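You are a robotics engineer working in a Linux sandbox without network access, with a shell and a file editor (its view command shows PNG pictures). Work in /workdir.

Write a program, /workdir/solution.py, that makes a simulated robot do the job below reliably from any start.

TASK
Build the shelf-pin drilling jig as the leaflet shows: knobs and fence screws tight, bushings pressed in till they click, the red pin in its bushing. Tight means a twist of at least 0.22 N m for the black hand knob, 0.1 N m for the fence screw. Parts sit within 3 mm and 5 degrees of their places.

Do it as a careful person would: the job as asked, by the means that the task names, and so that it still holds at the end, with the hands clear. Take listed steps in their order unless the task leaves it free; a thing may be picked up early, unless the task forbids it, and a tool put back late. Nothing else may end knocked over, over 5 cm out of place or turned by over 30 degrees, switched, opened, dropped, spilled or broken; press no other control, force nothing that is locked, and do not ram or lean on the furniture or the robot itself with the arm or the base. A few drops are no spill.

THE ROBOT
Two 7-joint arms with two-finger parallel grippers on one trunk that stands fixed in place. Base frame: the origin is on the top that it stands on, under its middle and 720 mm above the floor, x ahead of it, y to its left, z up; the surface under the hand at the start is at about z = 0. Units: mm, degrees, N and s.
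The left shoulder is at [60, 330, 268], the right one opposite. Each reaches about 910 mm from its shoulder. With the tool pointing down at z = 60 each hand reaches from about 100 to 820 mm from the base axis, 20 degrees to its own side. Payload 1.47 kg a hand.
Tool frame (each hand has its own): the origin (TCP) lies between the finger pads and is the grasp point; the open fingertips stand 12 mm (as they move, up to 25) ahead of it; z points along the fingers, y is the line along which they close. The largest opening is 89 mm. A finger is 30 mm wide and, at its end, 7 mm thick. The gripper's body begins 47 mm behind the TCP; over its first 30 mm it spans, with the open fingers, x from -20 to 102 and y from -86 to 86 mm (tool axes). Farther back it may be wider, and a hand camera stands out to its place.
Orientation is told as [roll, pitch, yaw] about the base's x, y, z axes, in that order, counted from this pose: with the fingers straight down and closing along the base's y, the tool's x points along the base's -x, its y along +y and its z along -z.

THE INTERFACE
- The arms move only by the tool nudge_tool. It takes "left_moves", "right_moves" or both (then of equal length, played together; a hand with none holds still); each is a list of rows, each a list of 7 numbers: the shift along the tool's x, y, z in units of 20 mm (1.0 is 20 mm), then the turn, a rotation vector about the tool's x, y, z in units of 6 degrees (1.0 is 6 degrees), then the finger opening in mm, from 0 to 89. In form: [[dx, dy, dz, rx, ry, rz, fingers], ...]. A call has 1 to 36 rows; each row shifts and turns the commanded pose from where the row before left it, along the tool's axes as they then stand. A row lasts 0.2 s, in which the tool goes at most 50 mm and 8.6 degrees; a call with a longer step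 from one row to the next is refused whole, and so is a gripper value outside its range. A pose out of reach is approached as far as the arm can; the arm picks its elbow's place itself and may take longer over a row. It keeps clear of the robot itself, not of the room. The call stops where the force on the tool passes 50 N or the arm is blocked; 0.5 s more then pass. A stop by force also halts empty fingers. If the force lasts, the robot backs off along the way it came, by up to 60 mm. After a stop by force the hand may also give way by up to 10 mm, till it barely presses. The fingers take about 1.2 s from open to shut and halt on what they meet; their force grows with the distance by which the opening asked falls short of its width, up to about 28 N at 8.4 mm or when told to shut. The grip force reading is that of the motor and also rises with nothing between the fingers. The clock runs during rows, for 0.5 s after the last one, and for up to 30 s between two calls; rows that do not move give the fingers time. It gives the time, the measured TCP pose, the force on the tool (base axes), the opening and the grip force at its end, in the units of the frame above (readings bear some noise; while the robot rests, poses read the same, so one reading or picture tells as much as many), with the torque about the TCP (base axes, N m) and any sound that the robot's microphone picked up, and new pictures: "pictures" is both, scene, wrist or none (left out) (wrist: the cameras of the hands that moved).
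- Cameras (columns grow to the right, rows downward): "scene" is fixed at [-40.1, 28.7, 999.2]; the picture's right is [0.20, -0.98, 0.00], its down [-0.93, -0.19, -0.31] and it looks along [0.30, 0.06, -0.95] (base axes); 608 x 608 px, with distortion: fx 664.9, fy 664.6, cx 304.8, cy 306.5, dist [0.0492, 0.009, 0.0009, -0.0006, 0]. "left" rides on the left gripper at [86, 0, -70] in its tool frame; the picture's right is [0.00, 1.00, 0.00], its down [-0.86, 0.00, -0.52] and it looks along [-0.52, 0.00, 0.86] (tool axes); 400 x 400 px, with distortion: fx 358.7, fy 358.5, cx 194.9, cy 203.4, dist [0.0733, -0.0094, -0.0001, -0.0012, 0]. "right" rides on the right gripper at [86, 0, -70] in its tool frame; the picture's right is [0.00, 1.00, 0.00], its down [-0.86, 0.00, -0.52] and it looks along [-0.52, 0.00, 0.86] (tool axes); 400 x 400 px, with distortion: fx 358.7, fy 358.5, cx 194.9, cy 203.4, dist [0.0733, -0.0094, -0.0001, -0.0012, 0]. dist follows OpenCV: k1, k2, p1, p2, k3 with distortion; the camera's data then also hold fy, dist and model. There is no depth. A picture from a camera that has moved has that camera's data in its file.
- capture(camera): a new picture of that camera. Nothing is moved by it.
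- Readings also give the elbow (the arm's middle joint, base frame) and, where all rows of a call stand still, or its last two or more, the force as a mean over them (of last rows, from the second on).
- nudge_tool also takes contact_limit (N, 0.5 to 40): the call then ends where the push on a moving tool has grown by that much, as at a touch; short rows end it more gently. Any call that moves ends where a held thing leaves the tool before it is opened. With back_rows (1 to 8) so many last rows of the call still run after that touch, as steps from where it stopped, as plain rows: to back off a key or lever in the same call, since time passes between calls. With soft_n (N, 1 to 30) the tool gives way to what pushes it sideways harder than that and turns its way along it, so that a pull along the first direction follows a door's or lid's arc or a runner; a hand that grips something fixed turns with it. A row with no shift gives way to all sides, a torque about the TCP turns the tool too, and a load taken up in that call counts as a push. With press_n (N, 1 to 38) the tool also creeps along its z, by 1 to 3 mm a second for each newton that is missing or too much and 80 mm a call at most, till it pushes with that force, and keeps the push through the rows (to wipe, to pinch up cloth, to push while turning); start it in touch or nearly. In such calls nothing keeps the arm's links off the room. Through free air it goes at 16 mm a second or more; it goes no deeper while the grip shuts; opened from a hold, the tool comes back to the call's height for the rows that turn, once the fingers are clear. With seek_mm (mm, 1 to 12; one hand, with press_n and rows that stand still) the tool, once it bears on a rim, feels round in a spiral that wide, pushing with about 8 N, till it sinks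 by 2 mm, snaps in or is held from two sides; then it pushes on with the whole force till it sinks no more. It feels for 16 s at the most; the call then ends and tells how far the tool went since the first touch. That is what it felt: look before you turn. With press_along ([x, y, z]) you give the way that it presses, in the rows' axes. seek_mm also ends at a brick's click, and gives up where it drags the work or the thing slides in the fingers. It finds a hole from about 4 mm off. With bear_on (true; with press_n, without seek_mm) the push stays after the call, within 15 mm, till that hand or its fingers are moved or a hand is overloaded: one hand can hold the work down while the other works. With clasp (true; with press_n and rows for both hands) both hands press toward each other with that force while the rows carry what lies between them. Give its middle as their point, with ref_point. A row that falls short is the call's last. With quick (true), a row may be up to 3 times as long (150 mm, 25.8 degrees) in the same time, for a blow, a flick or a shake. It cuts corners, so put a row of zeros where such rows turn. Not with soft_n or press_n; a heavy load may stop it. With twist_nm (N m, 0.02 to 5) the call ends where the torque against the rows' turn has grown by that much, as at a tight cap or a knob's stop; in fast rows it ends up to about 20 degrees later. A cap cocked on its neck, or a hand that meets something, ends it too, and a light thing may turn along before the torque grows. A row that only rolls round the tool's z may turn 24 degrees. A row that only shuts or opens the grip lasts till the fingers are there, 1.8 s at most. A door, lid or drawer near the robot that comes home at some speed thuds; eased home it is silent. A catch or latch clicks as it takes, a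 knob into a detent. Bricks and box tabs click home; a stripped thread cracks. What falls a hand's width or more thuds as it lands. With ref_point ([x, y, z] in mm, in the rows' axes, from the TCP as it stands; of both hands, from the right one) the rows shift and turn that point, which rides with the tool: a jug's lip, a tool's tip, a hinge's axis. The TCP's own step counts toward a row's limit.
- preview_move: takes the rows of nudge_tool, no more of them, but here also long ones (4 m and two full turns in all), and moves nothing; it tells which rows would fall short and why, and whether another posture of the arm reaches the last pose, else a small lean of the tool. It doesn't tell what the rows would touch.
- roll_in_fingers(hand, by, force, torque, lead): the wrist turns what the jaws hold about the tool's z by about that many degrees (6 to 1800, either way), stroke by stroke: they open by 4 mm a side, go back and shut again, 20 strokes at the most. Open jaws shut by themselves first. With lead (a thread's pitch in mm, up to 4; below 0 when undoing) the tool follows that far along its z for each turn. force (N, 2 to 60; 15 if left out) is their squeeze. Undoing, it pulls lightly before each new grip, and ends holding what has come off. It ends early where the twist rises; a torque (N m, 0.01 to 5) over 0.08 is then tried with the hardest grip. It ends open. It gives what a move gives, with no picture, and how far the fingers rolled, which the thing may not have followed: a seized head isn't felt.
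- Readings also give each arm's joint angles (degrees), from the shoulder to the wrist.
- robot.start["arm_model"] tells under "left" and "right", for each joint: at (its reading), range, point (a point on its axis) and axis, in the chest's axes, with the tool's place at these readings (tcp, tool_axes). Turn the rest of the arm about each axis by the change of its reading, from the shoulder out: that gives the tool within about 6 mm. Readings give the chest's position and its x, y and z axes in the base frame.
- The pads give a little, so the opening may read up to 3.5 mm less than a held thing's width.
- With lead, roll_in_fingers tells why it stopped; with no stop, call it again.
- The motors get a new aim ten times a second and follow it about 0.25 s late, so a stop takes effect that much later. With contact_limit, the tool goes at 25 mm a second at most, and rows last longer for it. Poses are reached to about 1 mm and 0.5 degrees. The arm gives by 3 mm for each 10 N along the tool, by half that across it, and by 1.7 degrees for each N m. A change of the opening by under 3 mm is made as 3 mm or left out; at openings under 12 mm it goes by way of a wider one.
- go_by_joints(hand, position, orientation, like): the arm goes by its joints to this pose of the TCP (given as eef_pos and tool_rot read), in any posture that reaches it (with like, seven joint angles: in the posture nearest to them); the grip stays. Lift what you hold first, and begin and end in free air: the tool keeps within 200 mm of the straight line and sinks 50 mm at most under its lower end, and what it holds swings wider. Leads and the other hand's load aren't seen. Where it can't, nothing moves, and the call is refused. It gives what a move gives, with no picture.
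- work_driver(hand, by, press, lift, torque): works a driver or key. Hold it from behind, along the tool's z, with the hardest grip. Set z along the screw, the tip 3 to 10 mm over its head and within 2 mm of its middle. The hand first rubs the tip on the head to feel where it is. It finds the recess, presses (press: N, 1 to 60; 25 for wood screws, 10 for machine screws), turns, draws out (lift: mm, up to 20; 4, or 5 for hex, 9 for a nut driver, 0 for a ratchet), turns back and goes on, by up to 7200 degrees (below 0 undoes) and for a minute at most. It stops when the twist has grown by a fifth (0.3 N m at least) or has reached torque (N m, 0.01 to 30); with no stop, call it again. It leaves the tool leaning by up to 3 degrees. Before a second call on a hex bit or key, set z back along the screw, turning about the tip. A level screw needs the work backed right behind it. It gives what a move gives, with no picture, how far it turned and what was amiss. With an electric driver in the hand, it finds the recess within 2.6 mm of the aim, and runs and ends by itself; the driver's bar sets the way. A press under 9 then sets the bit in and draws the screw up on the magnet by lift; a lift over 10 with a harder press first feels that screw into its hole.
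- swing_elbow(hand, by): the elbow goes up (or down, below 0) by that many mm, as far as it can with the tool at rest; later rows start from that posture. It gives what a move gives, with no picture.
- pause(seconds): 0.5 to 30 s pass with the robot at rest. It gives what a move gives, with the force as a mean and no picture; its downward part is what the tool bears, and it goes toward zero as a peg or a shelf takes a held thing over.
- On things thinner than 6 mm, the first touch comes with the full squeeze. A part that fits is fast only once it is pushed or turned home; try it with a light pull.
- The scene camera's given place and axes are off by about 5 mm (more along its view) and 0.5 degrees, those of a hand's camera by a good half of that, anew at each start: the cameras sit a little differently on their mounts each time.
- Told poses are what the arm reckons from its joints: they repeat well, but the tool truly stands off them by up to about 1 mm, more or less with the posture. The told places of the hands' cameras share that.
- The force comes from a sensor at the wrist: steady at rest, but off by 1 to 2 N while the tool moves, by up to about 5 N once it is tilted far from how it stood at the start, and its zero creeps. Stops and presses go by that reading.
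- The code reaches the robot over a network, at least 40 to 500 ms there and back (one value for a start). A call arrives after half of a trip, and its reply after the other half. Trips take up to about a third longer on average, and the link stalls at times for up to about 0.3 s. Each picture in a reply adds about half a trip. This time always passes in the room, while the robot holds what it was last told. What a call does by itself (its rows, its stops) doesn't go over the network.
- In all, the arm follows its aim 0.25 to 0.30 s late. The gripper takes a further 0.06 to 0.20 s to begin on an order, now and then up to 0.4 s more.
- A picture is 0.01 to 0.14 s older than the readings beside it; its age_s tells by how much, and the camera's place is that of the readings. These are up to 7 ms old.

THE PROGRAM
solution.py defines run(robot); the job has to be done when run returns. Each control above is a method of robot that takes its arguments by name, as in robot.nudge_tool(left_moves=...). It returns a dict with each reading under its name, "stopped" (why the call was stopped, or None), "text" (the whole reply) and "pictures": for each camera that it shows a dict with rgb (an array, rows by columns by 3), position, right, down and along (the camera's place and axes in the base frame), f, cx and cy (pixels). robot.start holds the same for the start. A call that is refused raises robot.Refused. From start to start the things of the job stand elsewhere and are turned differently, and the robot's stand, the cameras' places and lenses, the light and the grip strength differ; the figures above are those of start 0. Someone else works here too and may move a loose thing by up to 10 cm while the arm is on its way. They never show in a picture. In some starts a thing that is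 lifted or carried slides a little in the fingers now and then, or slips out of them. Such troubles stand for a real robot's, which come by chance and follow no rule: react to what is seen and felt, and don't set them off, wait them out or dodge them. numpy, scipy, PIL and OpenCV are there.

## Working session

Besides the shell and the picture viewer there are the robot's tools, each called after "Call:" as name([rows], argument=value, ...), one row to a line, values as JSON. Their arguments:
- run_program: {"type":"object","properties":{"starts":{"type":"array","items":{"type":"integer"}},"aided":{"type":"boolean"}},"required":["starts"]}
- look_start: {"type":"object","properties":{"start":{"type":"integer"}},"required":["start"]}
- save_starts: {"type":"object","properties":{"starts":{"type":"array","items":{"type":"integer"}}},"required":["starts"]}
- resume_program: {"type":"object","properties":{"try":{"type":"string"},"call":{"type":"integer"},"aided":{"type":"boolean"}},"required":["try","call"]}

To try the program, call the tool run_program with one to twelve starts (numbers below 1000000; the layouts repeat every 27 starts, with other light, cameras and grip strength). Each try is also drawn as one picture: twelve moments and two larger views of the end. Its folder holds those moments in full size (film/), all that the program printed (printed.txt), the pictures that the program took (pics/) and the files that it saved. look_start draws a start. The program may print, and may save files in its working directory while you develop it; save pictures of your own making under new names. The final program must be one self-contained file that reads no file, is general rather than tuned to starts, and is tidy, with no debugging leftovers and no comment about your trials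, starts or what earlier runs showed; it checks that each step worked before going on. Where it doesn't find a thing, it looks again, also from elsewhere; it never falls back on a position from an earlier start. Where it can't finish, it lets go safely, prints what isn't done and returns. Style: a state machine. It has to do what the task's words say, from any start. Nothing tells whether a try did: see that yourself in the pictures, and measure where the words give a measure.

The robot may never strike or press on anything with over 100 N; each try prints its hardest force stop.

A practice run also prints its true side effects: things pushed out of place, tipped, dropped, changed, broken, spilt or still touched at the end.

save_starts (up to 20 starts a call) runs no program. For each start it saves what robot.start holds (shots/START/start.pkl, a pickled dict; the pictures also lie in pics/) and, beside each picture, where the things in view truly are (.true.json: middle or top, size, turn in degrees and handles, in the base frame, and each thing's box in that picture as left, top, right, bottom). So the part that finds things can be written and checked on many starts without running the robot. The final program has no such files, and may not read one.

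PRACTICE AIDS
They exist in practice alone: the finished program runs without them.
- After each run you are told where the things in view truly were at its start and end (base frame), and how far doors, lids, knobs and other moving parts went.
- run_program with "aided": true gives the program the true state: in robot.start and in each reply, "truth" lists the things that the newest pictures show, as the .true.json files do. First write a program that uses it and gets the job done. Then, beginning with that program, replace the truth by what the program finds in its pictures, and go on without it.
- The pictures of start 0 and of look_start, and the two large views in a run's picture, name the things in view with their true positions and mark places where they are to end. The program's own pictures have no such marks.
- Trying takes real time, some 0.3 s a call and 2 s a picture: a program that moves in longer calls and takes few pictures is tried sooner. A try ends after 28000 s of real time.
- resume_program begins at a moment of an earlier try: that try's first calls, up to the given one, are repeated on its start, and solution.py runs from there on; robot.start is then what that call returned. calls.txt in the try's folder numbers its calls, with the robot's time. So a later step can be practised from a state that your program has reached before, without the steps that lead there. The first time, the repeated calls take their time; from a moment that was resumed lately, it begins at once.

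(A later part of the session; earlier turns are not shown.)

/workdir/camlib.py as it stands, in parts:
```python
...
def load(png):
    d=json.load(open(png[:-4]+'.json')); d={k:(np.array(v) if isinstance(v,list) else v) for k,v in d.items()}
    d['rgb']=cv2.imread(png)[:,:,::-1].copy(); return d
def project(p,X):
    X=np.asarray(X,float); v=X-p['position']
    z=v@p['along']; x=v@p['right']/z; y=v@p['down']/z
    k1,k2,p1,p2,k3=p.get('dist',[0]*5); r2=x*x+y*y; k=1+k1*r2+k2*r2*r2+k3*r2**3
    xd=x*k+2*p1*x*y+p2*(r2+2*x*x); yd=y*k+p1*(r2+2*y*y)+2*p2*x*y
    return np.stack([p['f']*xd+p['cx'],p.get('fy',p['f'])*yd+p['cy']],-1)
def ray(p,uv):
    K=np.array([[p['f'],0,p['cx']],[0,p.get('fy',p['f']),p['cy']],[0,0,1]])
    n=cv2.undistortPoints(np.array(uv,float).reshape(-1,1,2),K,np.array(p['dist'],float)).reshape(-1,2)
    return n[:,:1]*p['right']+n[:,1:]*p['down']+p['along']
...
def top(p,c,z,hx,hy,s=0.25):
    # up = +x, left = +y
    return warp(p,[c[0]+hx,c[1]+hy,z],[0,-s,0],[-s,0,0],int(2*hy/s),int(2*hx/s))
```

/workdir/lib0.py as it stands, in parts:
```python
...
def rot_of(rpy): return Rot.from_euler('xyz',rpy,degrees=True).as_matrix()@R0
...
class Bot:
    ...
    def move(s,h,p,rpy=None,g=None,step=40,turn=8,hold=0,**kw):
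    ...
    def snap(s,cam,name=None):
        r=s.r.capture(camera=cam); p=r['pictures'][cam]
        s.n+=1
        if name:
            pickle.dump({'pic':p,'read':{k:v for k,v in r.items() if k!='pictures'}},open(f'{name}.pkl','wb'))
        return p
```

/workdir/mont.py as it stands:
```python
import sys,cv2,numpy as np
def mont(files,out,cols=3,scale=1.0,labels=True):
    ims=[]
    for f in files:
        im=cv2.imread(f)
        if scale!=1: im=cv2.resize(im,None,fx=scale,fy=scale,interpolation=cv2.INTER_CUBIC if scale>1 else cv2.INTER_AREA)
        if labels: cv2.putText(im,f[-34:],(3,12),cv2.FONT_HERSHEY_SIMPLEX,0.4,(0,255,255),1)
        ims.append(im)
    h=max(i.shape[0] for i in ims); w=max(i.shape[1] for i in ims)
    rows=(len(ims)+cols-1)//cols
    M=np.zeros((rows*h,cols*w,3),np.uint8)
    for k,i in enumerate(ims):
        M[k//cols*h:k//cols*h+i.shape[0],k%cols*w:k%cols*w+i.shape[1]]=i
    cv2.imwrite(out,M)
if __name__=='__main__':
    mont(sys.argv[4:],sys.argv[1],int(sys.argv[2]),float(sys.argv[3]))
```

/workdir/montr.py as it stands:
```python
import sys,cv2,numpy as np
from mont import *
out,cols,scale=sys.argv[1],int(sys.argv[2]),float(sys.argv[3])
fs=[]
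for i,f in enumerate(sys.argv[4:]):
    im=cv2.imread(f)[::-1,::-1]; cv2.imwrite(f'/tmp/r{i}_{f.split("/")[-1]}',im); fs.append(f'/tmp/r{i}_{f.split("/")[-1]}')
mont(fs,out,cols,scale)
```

View /workdir/m1.png

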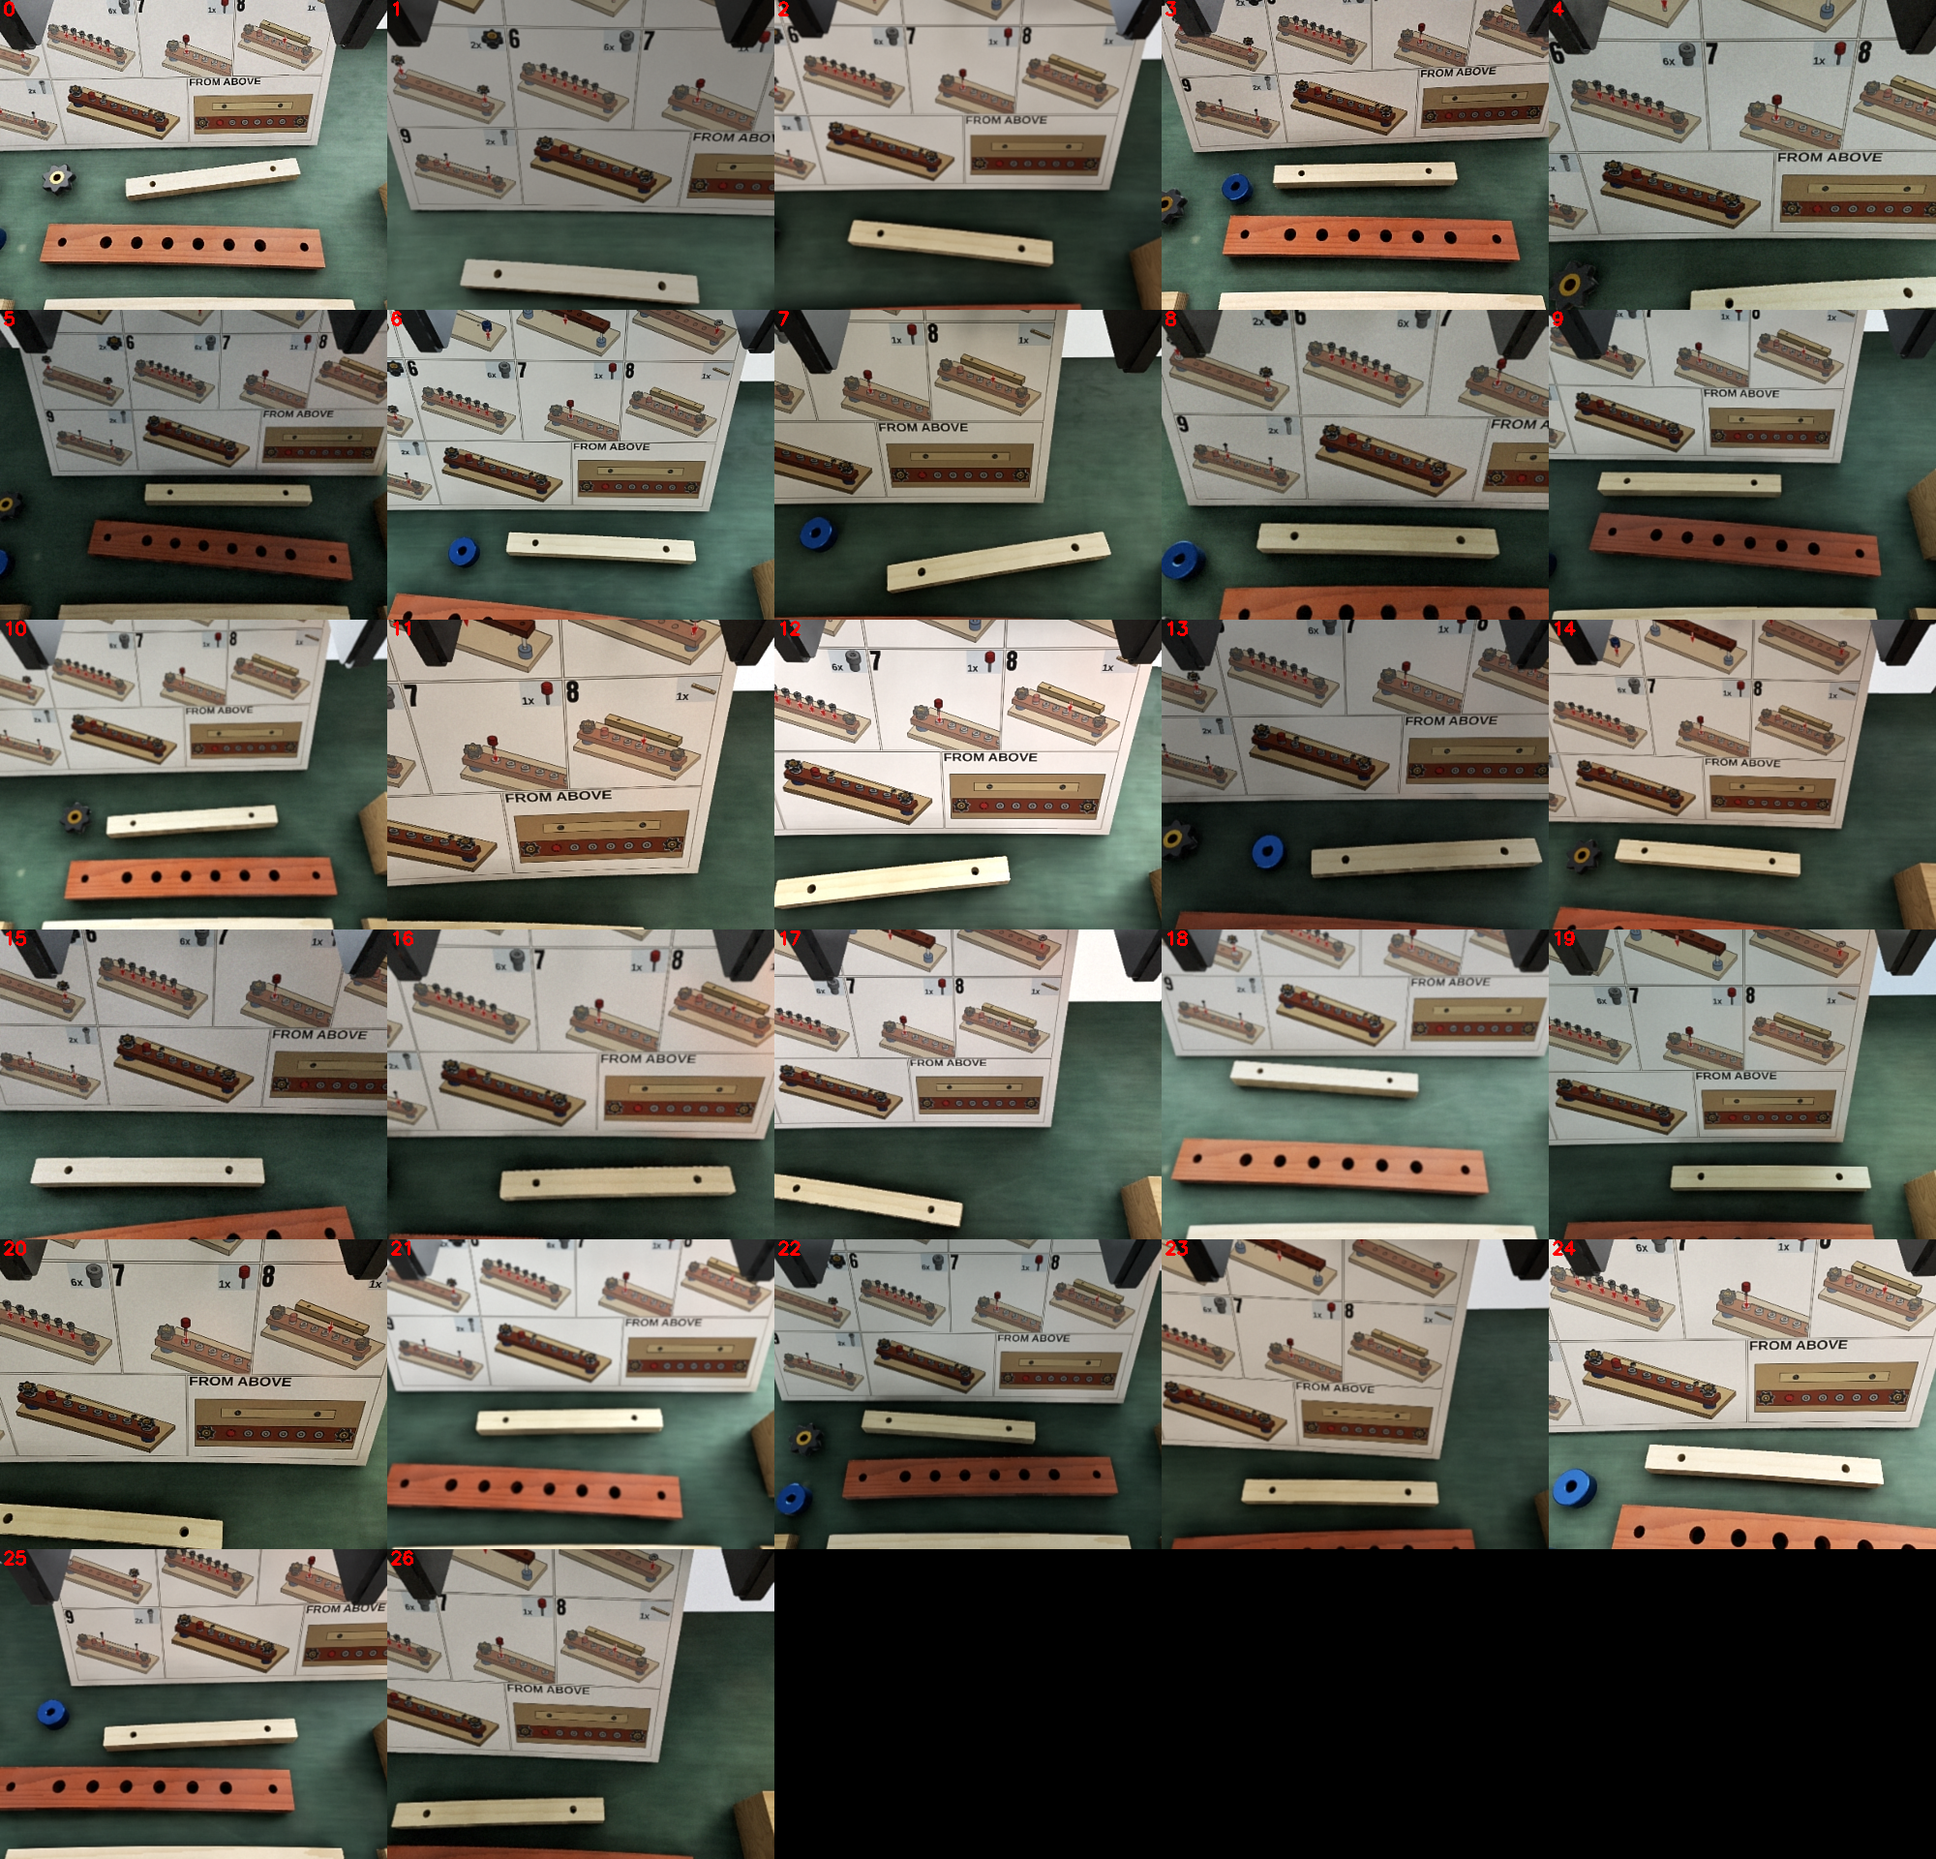

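```bash
cd /workdir; cat >> lib0.py <<'E'
CAM=np.array([86.,0,-70]); ALONG=np.array([-0.517,0,0.856])
def view(b,h,target,dist,rpy,name=None,g=None):
    R=rot_of(rpy); p=np.array(target,float)-R@(ALONG*dist)-R@CAM
    b.move(h,p,rpy,g=g,hold=1); return b.snap(h,name)
E
cat > solution.py <<'E'
exec(open('/workdir/lib0.py').read())
def run(robot):
    b=Bot(robot)
    b.move('left',[430,330,300],[0,0,0])
    b.move('right',[300,-30,330],[0,0,0])
    b.move('left',[500,190,245],[0,-25,0]); b.snap('left')
    b.move('left',[450,190,160],[0,-25,0]); b.snap('left')
    b.move('left',[400,330,250],[0,0,0])
    view(b,'left',[400,300,10],400,[0,20,0])
    view(b,'left',[280,315,30],220,[0,31,0])
    view(b,'left',[280,315,30],200,[0,-10,0])
    view(b,'left',[444,220,15],170,[0,20,0])
    view(b,'left',[444,220,15],170,[0,-25,0])
    view(b,'left',[382,282,15],170,[0,-20,0])
    b.move('left',[330,450,300],[0,0,0])
    view(b,'right',[300,60,20],400,[0,25,0])
    view(b,'right',[270,130,20],220,[0,31,0])
    view(b,'right',[270,-10,20],220,[0,31,0])
    view(b,'right',[250,-60,50],170,[0,-25,0])
    view(b,'right',[250,60,50],300,[0,-15,0])
    b.move('right',[280,-100,300],[0,0,0])
    view(b,'right',[400,-195,150],330,[0,0,0])
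    view(b,'right',[400,-195,150],260,[0,-40,0])
    view(b,'right',[280,-195,30],220,[0,0,0])
    view(b,'right',[280,-195,30],200,[0,31,0])
    view(b,'right',[254,-195,30],160,[0,-15,0])
    b.move('right',[280,-195,330],[0,0,0])
    view(b,'right',[400,-195,220],220,[0,31,0])
    b.snap('scene')
E

```

```text
(no output)
```

Call:
run_program(starts=[0], aided=true)

```text
start 0: the program ran to its end; ended at 47 s after 45 calls; force stops 1, the hardest at 52 N; side effects: none; picture: runs/005_start0/film.png
truly, at the start (base frame, mm): jig base middle [270.0, 60.0, 37.0], turned -90.0 degrees; guide bar middle [373.0, 77.0, 9.0], turned -91.0 degrees; jig fence middle [446.0, 43.0, 10.0], turned -82.0 degrees; jig spacer middle [382.0, 282.0, 10.0], turned -81.0 degrees; fender washer middle [254.0, -165.0, 29.0], turned -90.0 degrees; jig spacer middle [350.0, 346.0, 10.0], turned -115.0 degrees; fender washer middle [254.0, -225.0, 29.0], turned -77.0 degrees; index pin middle [306.0, -245.0, 26.0], turned -90.0 degrees; drill bushing middle [254.0, 365.0, 21.0], turned -90.0 degrees; drill bushing middle [254.0, 315.0, 21.0], turned -90.0 degrees; drill bushing middle [254.0, 265.0, 21.0], turned -90.0 degrees; drill bushing middle [306.0, 365.0, 21.0], turned -90.0 degrees; drill bushing middle [306.0, 315.0, 21.0], turned -90.0 degrees; drill bushing middle [306.0, 265.0, 21.0], turned -90.0 degrees; black hand knob middle [444.0, 220.0, 11.0], turned -88.0 degrees; fence screw middle [306.0, -145.0, 21.0], turned -90.0 degrees
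truly, at the end (base frame, mm): jig base middle [270.0, 60.0, 37.0], turned -90.0 degrees; guide bar middle [373.0, 77.0, 9.0], turned -91.0 degrees; jig fence middle [446.0, 43.0, 10.0], turned -82.0 degrees; jig spacer middle [382.0, 282.0, 10.0], turned -81.0 degrees; fender washer middle [254.0, -165.0, 29.0], turned -90.0 degrees; jig spacer middle [350.0, 346.0, 10.0], turned -115.0 degrees; fender washer middle [254.0, -225.0, 29.0], turned -77.0 degrees; index pin middle [306.0, -245.0, 26.0], turned -90.0 degrees; drill bushing middle [254.0, 365.0, 21.0], turned -90.0 degrees; drill bushing middle [254.0, 315.0, 21.0], turned -90.0 degrees; drill bushing middle [254.0, 265.0, 21.0], turned -90.0 degrees; drill bushing middle [306.0, 365.0, 21.0], turned -90.0 degrees; drill bushing middle [306.0, 315.0, 21.0], turned -90.0 degrees; drill bushing middle [306.0, 265.0, 21.0], turned -90.0 degrees; black hand knob middle [444.0, 220.0, 11.0], turned -88.0 degrees; fence screw middle [306.0, -145.0, 21.0], turned -90.0 degrees
.1, 0.0] T [-0.01, 0.0, 0.0] w 88.8 0.1 t 12.9 None 
left [468.1 220.   86.6] -> [469.6, 220.5, 86.9] [-0.2, 20.2, 0.1] F [-0.3, -0.2, 0.6] T [0.05, -0.08, 0.0] w 88.8 0.0 t 15.2 None 
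left [410.4 220.   82.6] -> [409.2, 219.9, 82.3] [-0.3, -25.0, 0.2] F [0.0, 0.3, -0.9] T [-0.06, -0.05, -0.02] w 88.8 0.1 t 17.5 None 
left [354.4 282.   85.3] -> [373.1, 261.0, 84.9] [0.0, -21.8, 0.1] F [0.4, 0.3, -0.8] T [-0.04, 0.01, -0.02] w 88.8 0.0 t 19.2 None 
left [330 450 300] -> [330.0, 448.9, 300.5] [-0.1, 0.0, -0.2] F [0.4, -0.3, 0.2] T [0.05, 0.05, 0.0] w 88.8 0.1 t 21.5 None 
right [305.6  60.  317.9] -> [305.5, 60.3, 317.7] [0.0, 25.1, -0.1] F [-0.1, 0.9, 0.5] T [-0.12, -0.05, 0.03] w 88.8 0.1 t 23.1 None 
right [307.2 130.  135.7] -> [307.4, 129.8, 135.6] [-0.2, 30.7, 0.1] F [-0.2, 1.0, 0.7] T [-0.14, -0.09, 0.04] w 88.8 0.0 t 25.2 None 
right [307.2 -10.  135.7] -> [306.1, -9.6, 135.5] [0.4, 31.2, -0.1] F [-0.3, 0.9, 0.4] T [-0.13, -0.09, 0.04] w 88.8 0.0 t 26.8 None 
right [216.4 -60.  117.6] -> [217.0, -61.1, 118.3] [-0.1, -25.1, 0.1] F [-0.3, -1.1, -0.5] T [0.16, -0.07, 0.1] w 88.8 0.2 t 29.3 None 
right [134.9  60.  212.6] -> [135.4, 60.9, 212.4] [-0.4, -14.7, 0.2] F [-0.1, -0.7, -0.4] T [0.11, -0.04, 0.03] w 88.8 0.1 t 31.2 None 
right [ 280 -100  300] -> [279.4, -101.0, 299.1] [0.4, -0.2, 0.2] F [0.1, -0.1, 0.1] T [0.03, 0.0, 0.0] w 88.8 0.1 t 33.3 None 
right [ 315.4 -195.   362.5] -> [315.9, -194.8, 363.5] [-0.1, 0.1, -0.1] F [0.0, 0.2, 0.1] T [-0.02, -0.01, 0.0] w 88.8 0.0 t 34.7 None 
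right [ 264.8 -195.   235.7] -> [264.5, -195.0, 235.4] [0.1, -39.8, -0.3] F [0.0, -1.3, -0.8] T [0.16, -0.08, 0.17] w 88.8 0.0 t 36.8 None 
right [ 252.3 -195.   148.3] -> [252.3, -194.8, 148.3] [0.0, -0.1, 0.3] F [-0.1, 0.2, -0.1] T [-0.02, -0.02, -0.01] w 88.8 0.0 t 38.7 None 
right [ 317.2 -195.   125.7] -> [296.9, -192.0, 133.5] [-0.3, 21.6, 0.3] F [-5.9, 0.9, -0.2] T [-0.07, -0.51, 0.06] w 88.8 0.0 t 40.7 stopped in row 5 (right hand): the force on the tool passed its limit at 52 N (the readings are from after the stop); the commanded pose is now the measured one 
right [ 239.8 -195.    95.5] -> [238.5, -195.1, 98.1] [0.0, -13.8, -0.1] F [-0.2, -0.4, 0.1] T [0.08, -0.02, 0.03] w 88.8 0.1 t 43.2 None 
right [ 280 -195  330] -> [280.7, -194.9, 330.4] [0.2, -0.2, 0.1] F [0.0, 0.2, 0.3] T [-0.02, 0.0, 0.0] w 88.8 0.0 t 45.1 None 
right [ 437.2 -195.   335.7] -> [436.5, -195.2, 334.3] [-0.2, 31.4, 0.0] F [-0.2, 0.9, 0.2] T [-0.12, -0.06, 0.02] w 88.8 0.1 t 47.0 None
```

```bash
cd /workdir; P=runs/005_start0/pics; ls $P/*.png | tr '\n' ' '; head -12 runs/005_start0/printed.txt; python3 montr.py m1.png 3 1.5 $(ls $P/*_left.png | tail -n +2);  python3 montr.py m2.png 4 1.25 $(ls $P/*_right.png | tail -n +2)
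```

```text
runs/005_start0/pics/000_left.png runs/005_start0/pics/000_right.png runs/005_start0/pics/000_scene.png runs/005_start0/pics/004_left.png runs/005_start0/pics/007_left.png runs/005_start0/pics/010_left.png runs/005_start0/pics/012_left.png runs/005_start0/pics/015_left.png runs/005_start0/pics/017_left.png runs/005_start0/pics/020_left.png runs/005_start0/pics/022_left.png runs/005_start0/pics/026_right.png runs/005_start0/pics/028_right.png runs/005_start0/pics/030_right.png runs/005_start0/pics/033_right.png runs/005_start0/pics/035_right.png runs/005_start0/pics/039_right.png runs/005_start0/pics/041_right.png runs/005_start0/pics/043_right.png runs/005_start0/pics/046_right.png runs/005_start0/pics/048_right.png runs/005_start0/pics/052_right.png runs/005_start0/pics/053_scene.png left [430 330 300] -> [429.8, 329.7, 299.6] [0.1, 0.2, 0.0] F [0.0, 0.3, -0.1] T [-0.04, 0.0, 0.0] w 88.8 0.0 t 1.6 None 
right [300 -30 330] -> [299.9, -30.9, 329.8] [0.1, -0.1, 0.1] F [0.0, 0.4, 0.2] T [-0.05, 0.02, 0.01] w 88.8 0.1 t 3.1 None 
left [500 190 245] -> [499.4, 189.2, 245.5] [0.1, -24.6, 0.1] F [0.1, -0.1, -0.4] T [0.0, -0.01, 0.0] w 88.8 0.1 t 4.7 None 
left [450 190 160] -> [451.0, 190.5, 159.1] [0.1, -25.4, -0.1] F [0.3, 0.4, -0.9] T [-0.05, -0.02, -0.03] w 88.8 0.0 t 6.0 None 
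left [400 330 250] -> [399.8, 331.2, 249.9] [-0.5, -0.4, 0.1] F [0.0, 0.1, -0.2] T [-0.02, -0.01, 0.0] w 88.8 0.1 t 7.7 None 
left [379.7 300.  307.3] -> [380.9, 299.3, 307.2] [0.3, 20.3, -0.1] F [-0.1, -0.3, 0.4] T [0.05, -0.03, -0.02] w 88.8 0.0 t 9.1 None 
left [317.2 315.  145.7] -> [316.4, 314.4, 146.1] [-0.3, 31.1, -0.2] F [-0.6, -0.2, 0.8] T [0.03, -0.13, -0.01] w 88.8 0.1 t 11.0 None 
left [245.3 315.  126.6] -> [256.5, 315.6, 130.0] [0.4, -3.2, -0.2] F [0.0, 0.1, 0.0] T [-0.01, 0.0, 0.0] w 88.8 0.1 t 12.9 None 
left [468.1 220.   86.6] -> [469.6, 220.5, 86.9] [-0.2, 20.2, 0.1] F [-0.3, -0.2, 0.6] T [0.05, -0.08, 0.0] w 88.8 0.0 t 15.2 None 
left [410.4 220.   82.6] -> [409.2, 219.9, 82.3] [-0.3, -25.0, 0.2] F [0.0, 0.3, -0.9] T [-0.06, -0.05, -0.02] w 88.8 0.1 t 17.5 None 
left [354.4 282.   85.3] -> [373.1, 261.0, 84.9] [0.0, -21.8, 0.1] F [0.4, 0.3, -0.8] T [-0.04, 0.01, -0.02] w 88.8 0.0 t 19.2 None 
left [330 450 300] -> [330.0, 448.9, 300.5] [-0.1, 0.0, -0.2] F [0.4, -0.3, 0.2] T [0.05, 0.05, 0.0] w 88.8 0.1 t 21.5 None 
```

View /workdir/m1.png

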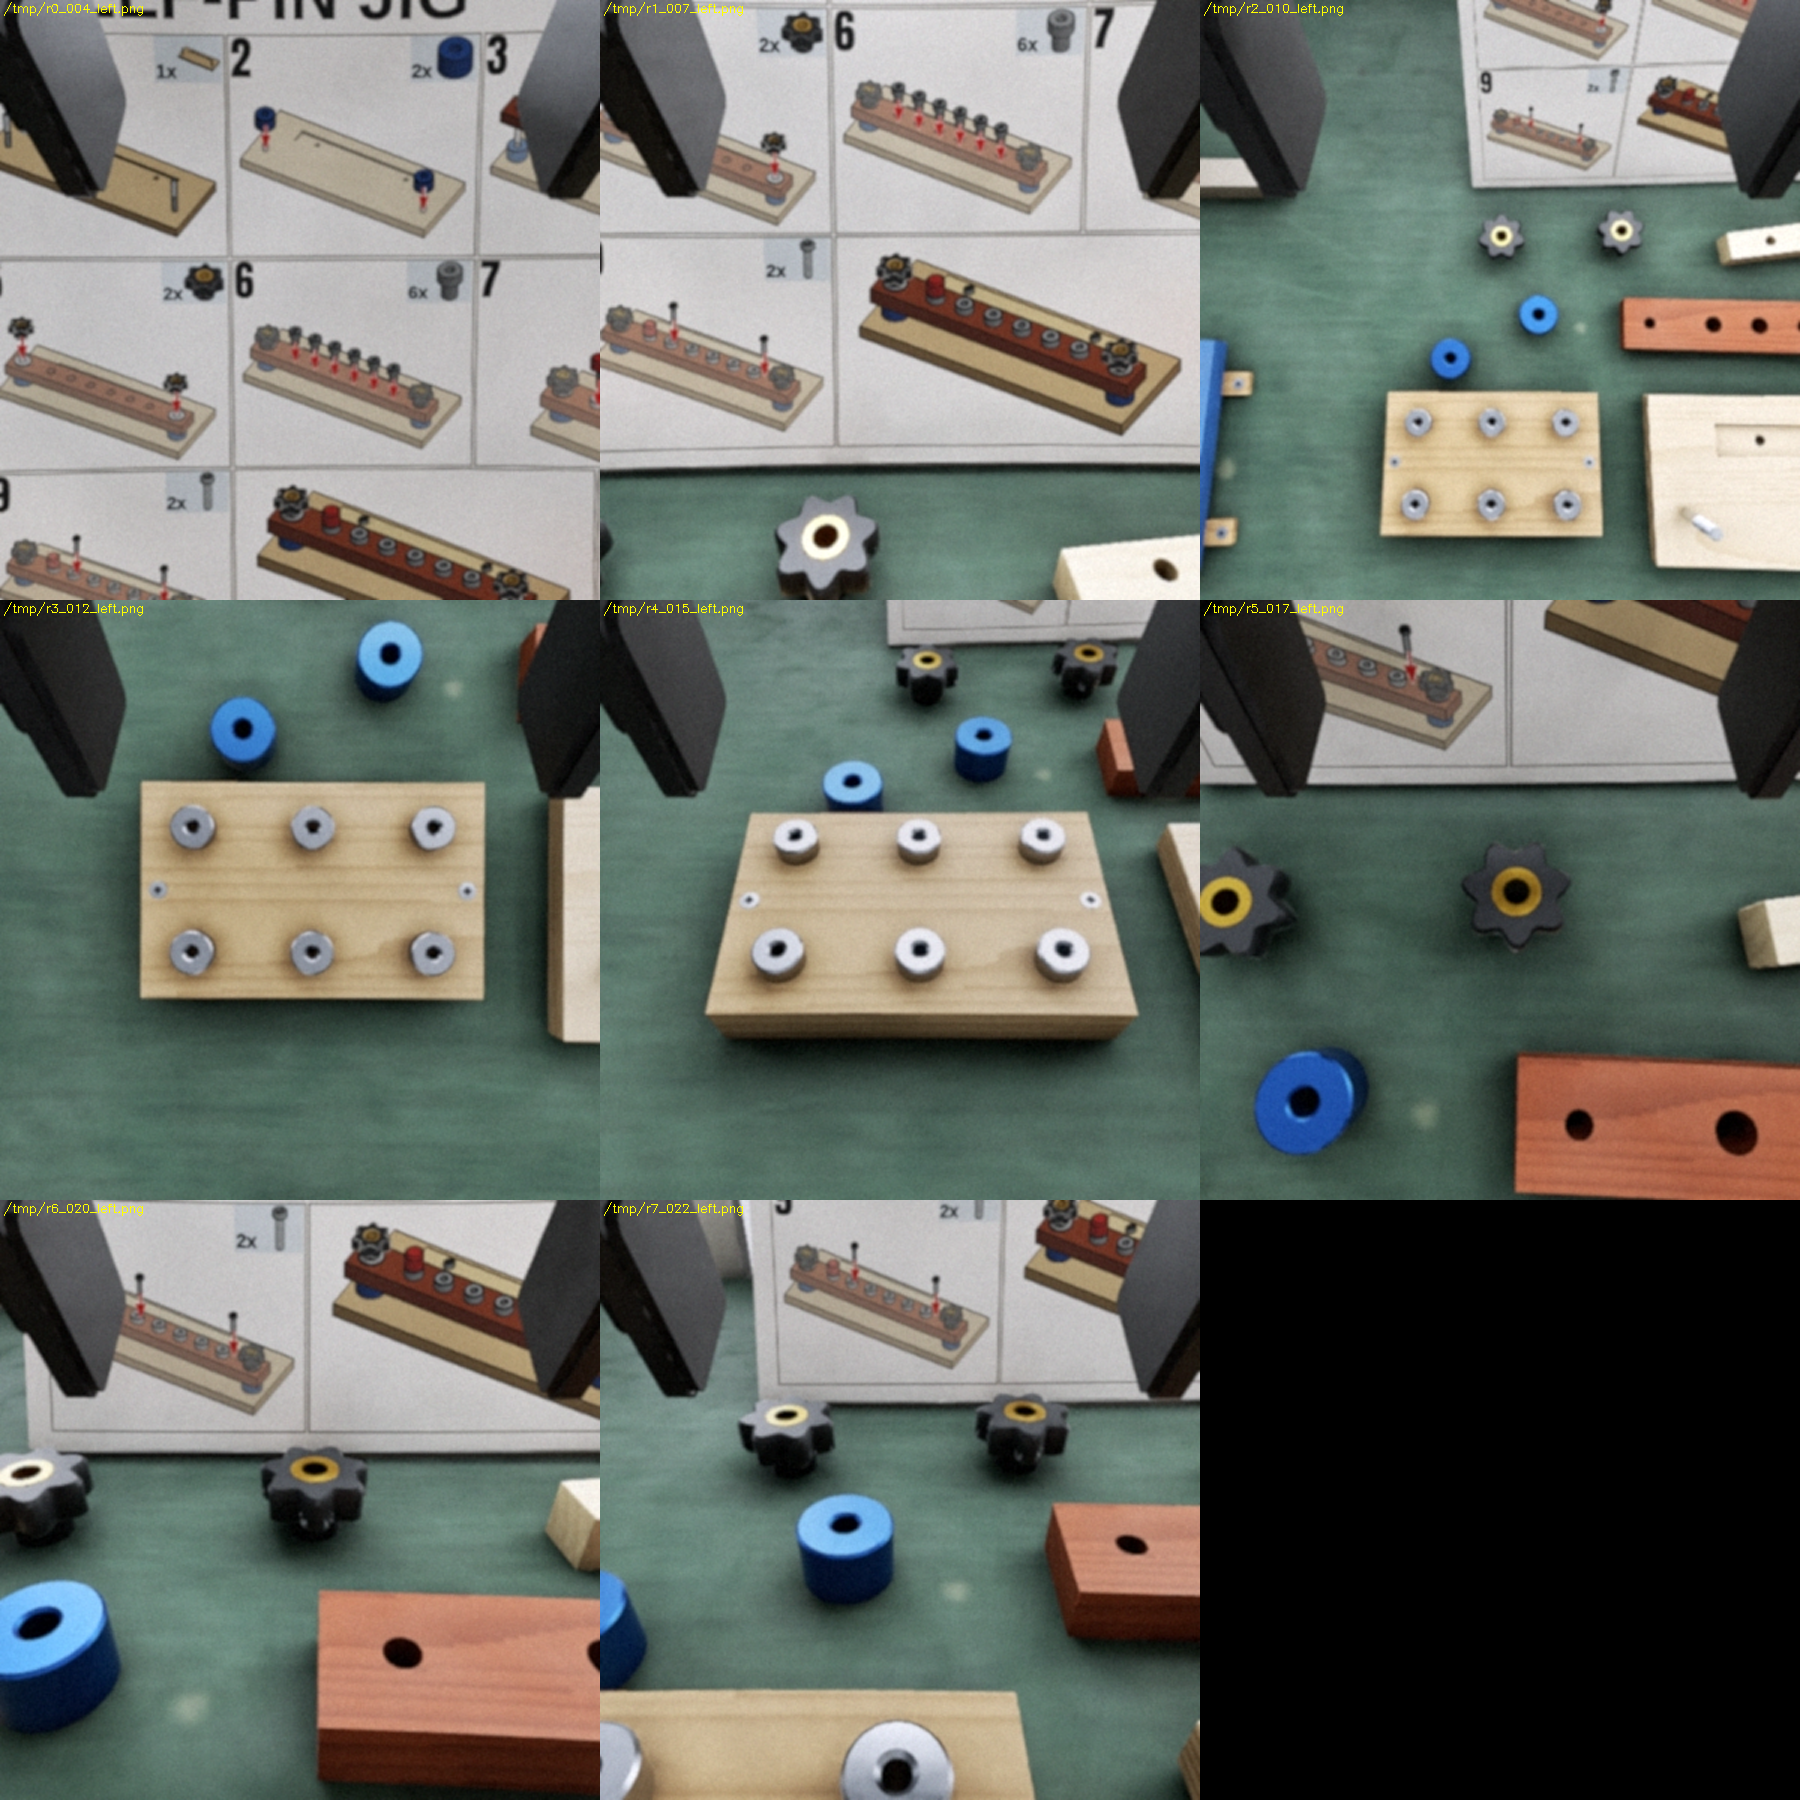

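View /workdir/m2.png

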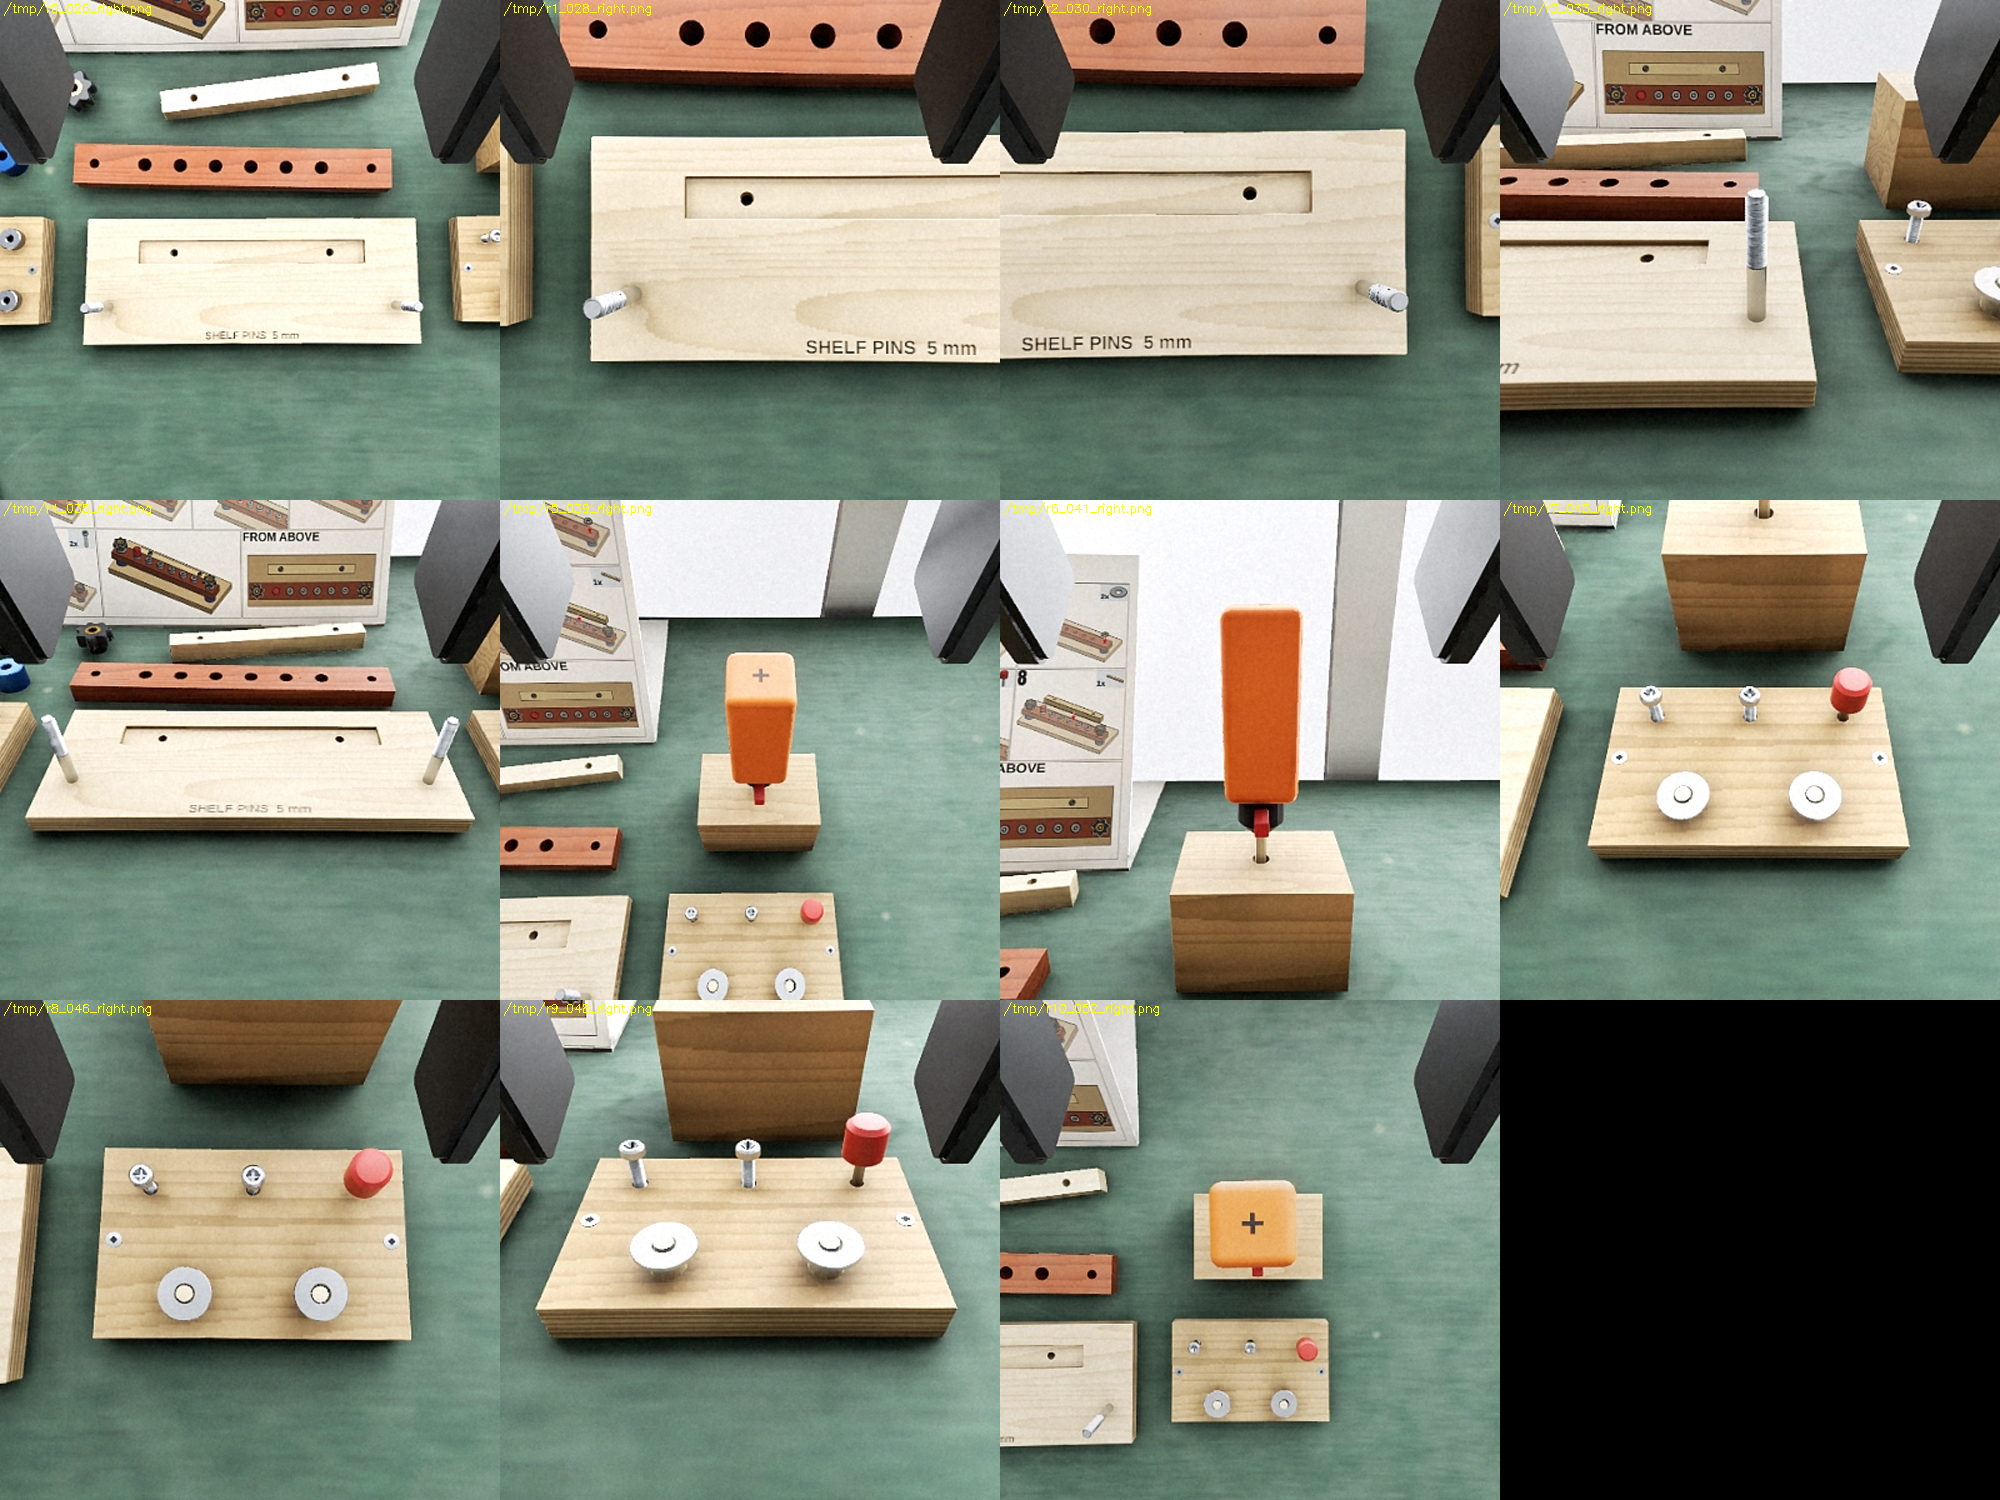

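```bash
cd /workdir; cat >> camlib.py <<'E'
def grid(im,c,hx,hy,s,step=10):
    im=np.ascontiguousarray(im[:,:,::-1]).copy()
    for x in np.arange(np.ceil((c[0]-hx)/step)*step,c[0]+hx,step):
        r=int(round((c[0]+hx-x)/s)); cv2.line(im,(0,r),(8,r),(0,0,255),1); cv2.putText(im,str(int(x)),(9,r+4),0,0.35,(0,0,255),1)
    for y in np.arange(np.ceil((c[1]-hy)/step)*step,c[1]+hy,step):
        q=int(round((c[1]+hy-y)/s)); cv2.line(im,(q,0),(q,8),(0,0,255),1); cv2.putText(im,str(int(y)),(q-10,20),0,0.35,(0,0,255),1)
    return im
def tri(ps,uvs):
    A=np.zeros((3,3));b=np.zeros(3);ds=[]
    for p,uv in zip(ps,uvs):
        d=ray(p,uv)[0]; d/=np.linalg.norm(d); M=np.eye(3)-np.outer(d,d); A+=M; b+=M@p['position']
    X=np.linalg.solve(A,b); return X,[np.round(project(p,X)-uv,1) for p,uv in zip(ps,uvs)]
E
python3 - <<'E'
from camlib import *
P='runs/005_start0/pics/'
L=lambda n:load(P+n+'.png')
def T(n,c,z,hx,hy,s=0.2): return grid(top(L(n),c,z,hx,hy,s),c,hx,hy,s)
a=T('028_right',(300,140),12,100,90); b=T('030_right',(300,-20),12,100,90)
c=T('046_right',(280,-195),18,60,90); d=T('012_left',(280,315),33,60,90)
cv2.imwrite('m1.png',np.vstack([np.hstack([a,b]),np.hstack([d,c])]))
# triangulate with montage coordinates (scale 1.25, rotated)
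def uv(x,y): return np.array([399-((x%500)+.5)/1.25+.5,399-((y%500)+.5)/1.25+.5])
def t(name,*o): print(name,*tri([L(n+'_right') for n,_,_ in o],[uv(x,y) for _,x,y in o]))
t('stud R top',('030',1400,301),('033',1756,193),('035',453,719),('026',419,307))
t('stud R foot',('030',1364,289),('033',1757,318),('035',428,780))
t('stud L top',('028',592,308),('035',47,718),('026',84,309))
t('hole R',('030',1249,193),('033',1647,258),('035',339,739),('026',330,252))
t('hole L',('028',747,198),('035',163,738),('026',174,253))
t('base corner near R',('030',1407,354),('033',1816,380),('035',474,819))
t('pocket far R',('030',1311,171),('033',1708,240))
t('pocket far L',('028',685,177),('035',127,727))
t('driver top',('039',761,675),('052',1252,1223))
t('block corner',('039',821,825),('041',1353,893),('043',1867,553))
t('block corner L',('039',697,824),('041',1170,895),('043',1662,554))
t('block corner far R',('039',816,754),('041',1335,831))
t('block hole',('041',1261,859),('043',1764,513))
t('screw1',('043',1650,696),('046',141,1175),('048',631,1146))
t('screw2',('043',1750,696),('046',253,1177),('048',747,1146))
t('pin',('043',1853,679),('046',371,1168),('048',868,1121))
t('peg1',('043',1683,794),('046',184,1293),('048',663,1243))
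t('tray near L',('043',1588,846),('046',93,1338),('048',536,1308))
t('tray near R',('043',1909,847),('046',411,1339),('048',957,1307))
t('tray far L',('043',1620,687),('046',106,1148),('048',599,1158))
t('tray screw L',('043',1619,757),('046',113,1239),('048',590,1219))
t('tray screw R',('043',1880,758),('046',391,1241),('048',905,1218))
t('driver bottom near L',('039',733,782),('041',1226,802))
t('driver bottom near R',('039',787,783),('041',1297,802))
t('red bar',('039',759,803),('041',1262,836))
E
```

```text
stud R top [246.80712916 -62.89209379  72.81966159] [array([ 0.7, -1.3]), array([-1.5,  0.7]), array([ 0.1, -0.2]), array([0.3, 0.6])]
stud R foot [246.09561988 -63.14838883  16.11122057] [array([0.7, 0. ]), array([-0.7,  1.2]), array([-0.1, -0.6])]
stud L top [245.9810763  187.9222482   72.41494659] [array([-0.2, -1.5]), array([ 0.6, -0. ]), array([-0.4,  0.9])]
hole R [293.72111825  -7.54118678  11.56564813] [array([-0.9, -1.1]), array([-0.1, -0. ]), array([0.1, 0.2]), array([0.4, 0.4])]
hole L [293.29214319 132.44072047  11.6427199 ] [array([ 0.1, -1.1]), array([0.4, 0.1]), array([-0.4,  0.6])]
base corner near R [214.20666482 -83.71927675  15.70713982] [array([ 0.7, -0. ]), array([-0.7, -0.5]), array([-0.1,  0.4])]
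pocket far R [304.55733063 -37.63010912  15.50016401] [array([ 0.4, -0.1]), array([-0.4,  0.1])]
pocket far L [304.40709296 162.92949401  12.9426719 ] [array([-0.9,  0.2]), array([ 0.6, -0. ])]
driver top [ 408.59574887 -197.50760061  217.57273375] [array([3.1, 0.1]), array([-3.8, -0.1])]
block corner [ 367.97587415 -251.79013515   69.83241933] [array([0.5, 0.1]), array([-0.4,  0. ]), array([-0.4, -0.1])]
block corner L [ 369.80735306 -147.30237838   67.62951621] [array([-0.5,  0.1]), array([0.6, 0.3]), array([ 0. , -0.4])]
block corner far R [ 437.6910728  -253.50377729   69.1647847 ] [array([-0.1, -0. ]), array([0.2, 0. ])]
block hole [ 392.48684222 -199.7814494    75.67250286] [array([ 0.3, -0. ]), array([-0.3,  0.1])]
screw1 [ 303.96935876 -142.88662256   36.63641911] [array([-0.1,  1.4]), array([-0.2, -0.8]), array([ 0.4, -0.9])]
screw2 [ 303.58768751 -192.67958622   37.21263915] [array([0.4, 1. ]), array([-0.4, -0.6]), array([-0. , -0.7])]
pin [ 304.46028196 -242.0842807    48.51727056] [array([0.3, 0. ]), array([-0.7, -0. ]), array([ 0.4, -0.1])]
peg1 [ 252.67551576 -162.73189311   29.63731481] [array([0.3, 0.4]), array([-0.6, -0.2]), array([ 0.4, -0.3])]
tray near L [ 232.71947817 -120.51257955   17.89886296] [array([-0.1,  0.9]), array([-0.7, -0.2]), array([ 1.2, -0.7])]
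tray near R [ 233.25345464 -265.39162286   17.49113032] [array([-0.2,  1. ]), array([-0.1, -0.5]), array([ 0.4, -0.7])]
tray far L [ 324.16366157 -119.8643917    17.12995739] [array([-0.3,  0.3]), array([ 0.3, -0.2]), array([ 0.1, -0.2])]
tray screw L [ 278.73489352 -126.65742576   17.84340472] [array([-0.1,  0.5]), array([-0.8, -0.1]), array([ 1.2, -0.3])]
tray screw R [ 278.74098962 -258.48591251   18.16891512] [array([0.4, 0.5]), array([-0.5, -0.3]), array([ 0.2, -0.4])]
driver bottom near L [ 384.41783606 -179.53545     118.39856704] [array([-0.3,  0. ]), array([0.4, 0. ])]
driver bottom near R [ 383.31310499 -220.61447106  118.83012289] [array([0.5, 0. ]), array([-0.7,  0. ])]
red bar [ 373.564028   -199.83226937  102.80216796] [array([-0.3, -0. ]), array([0.5, 0. ])]
```

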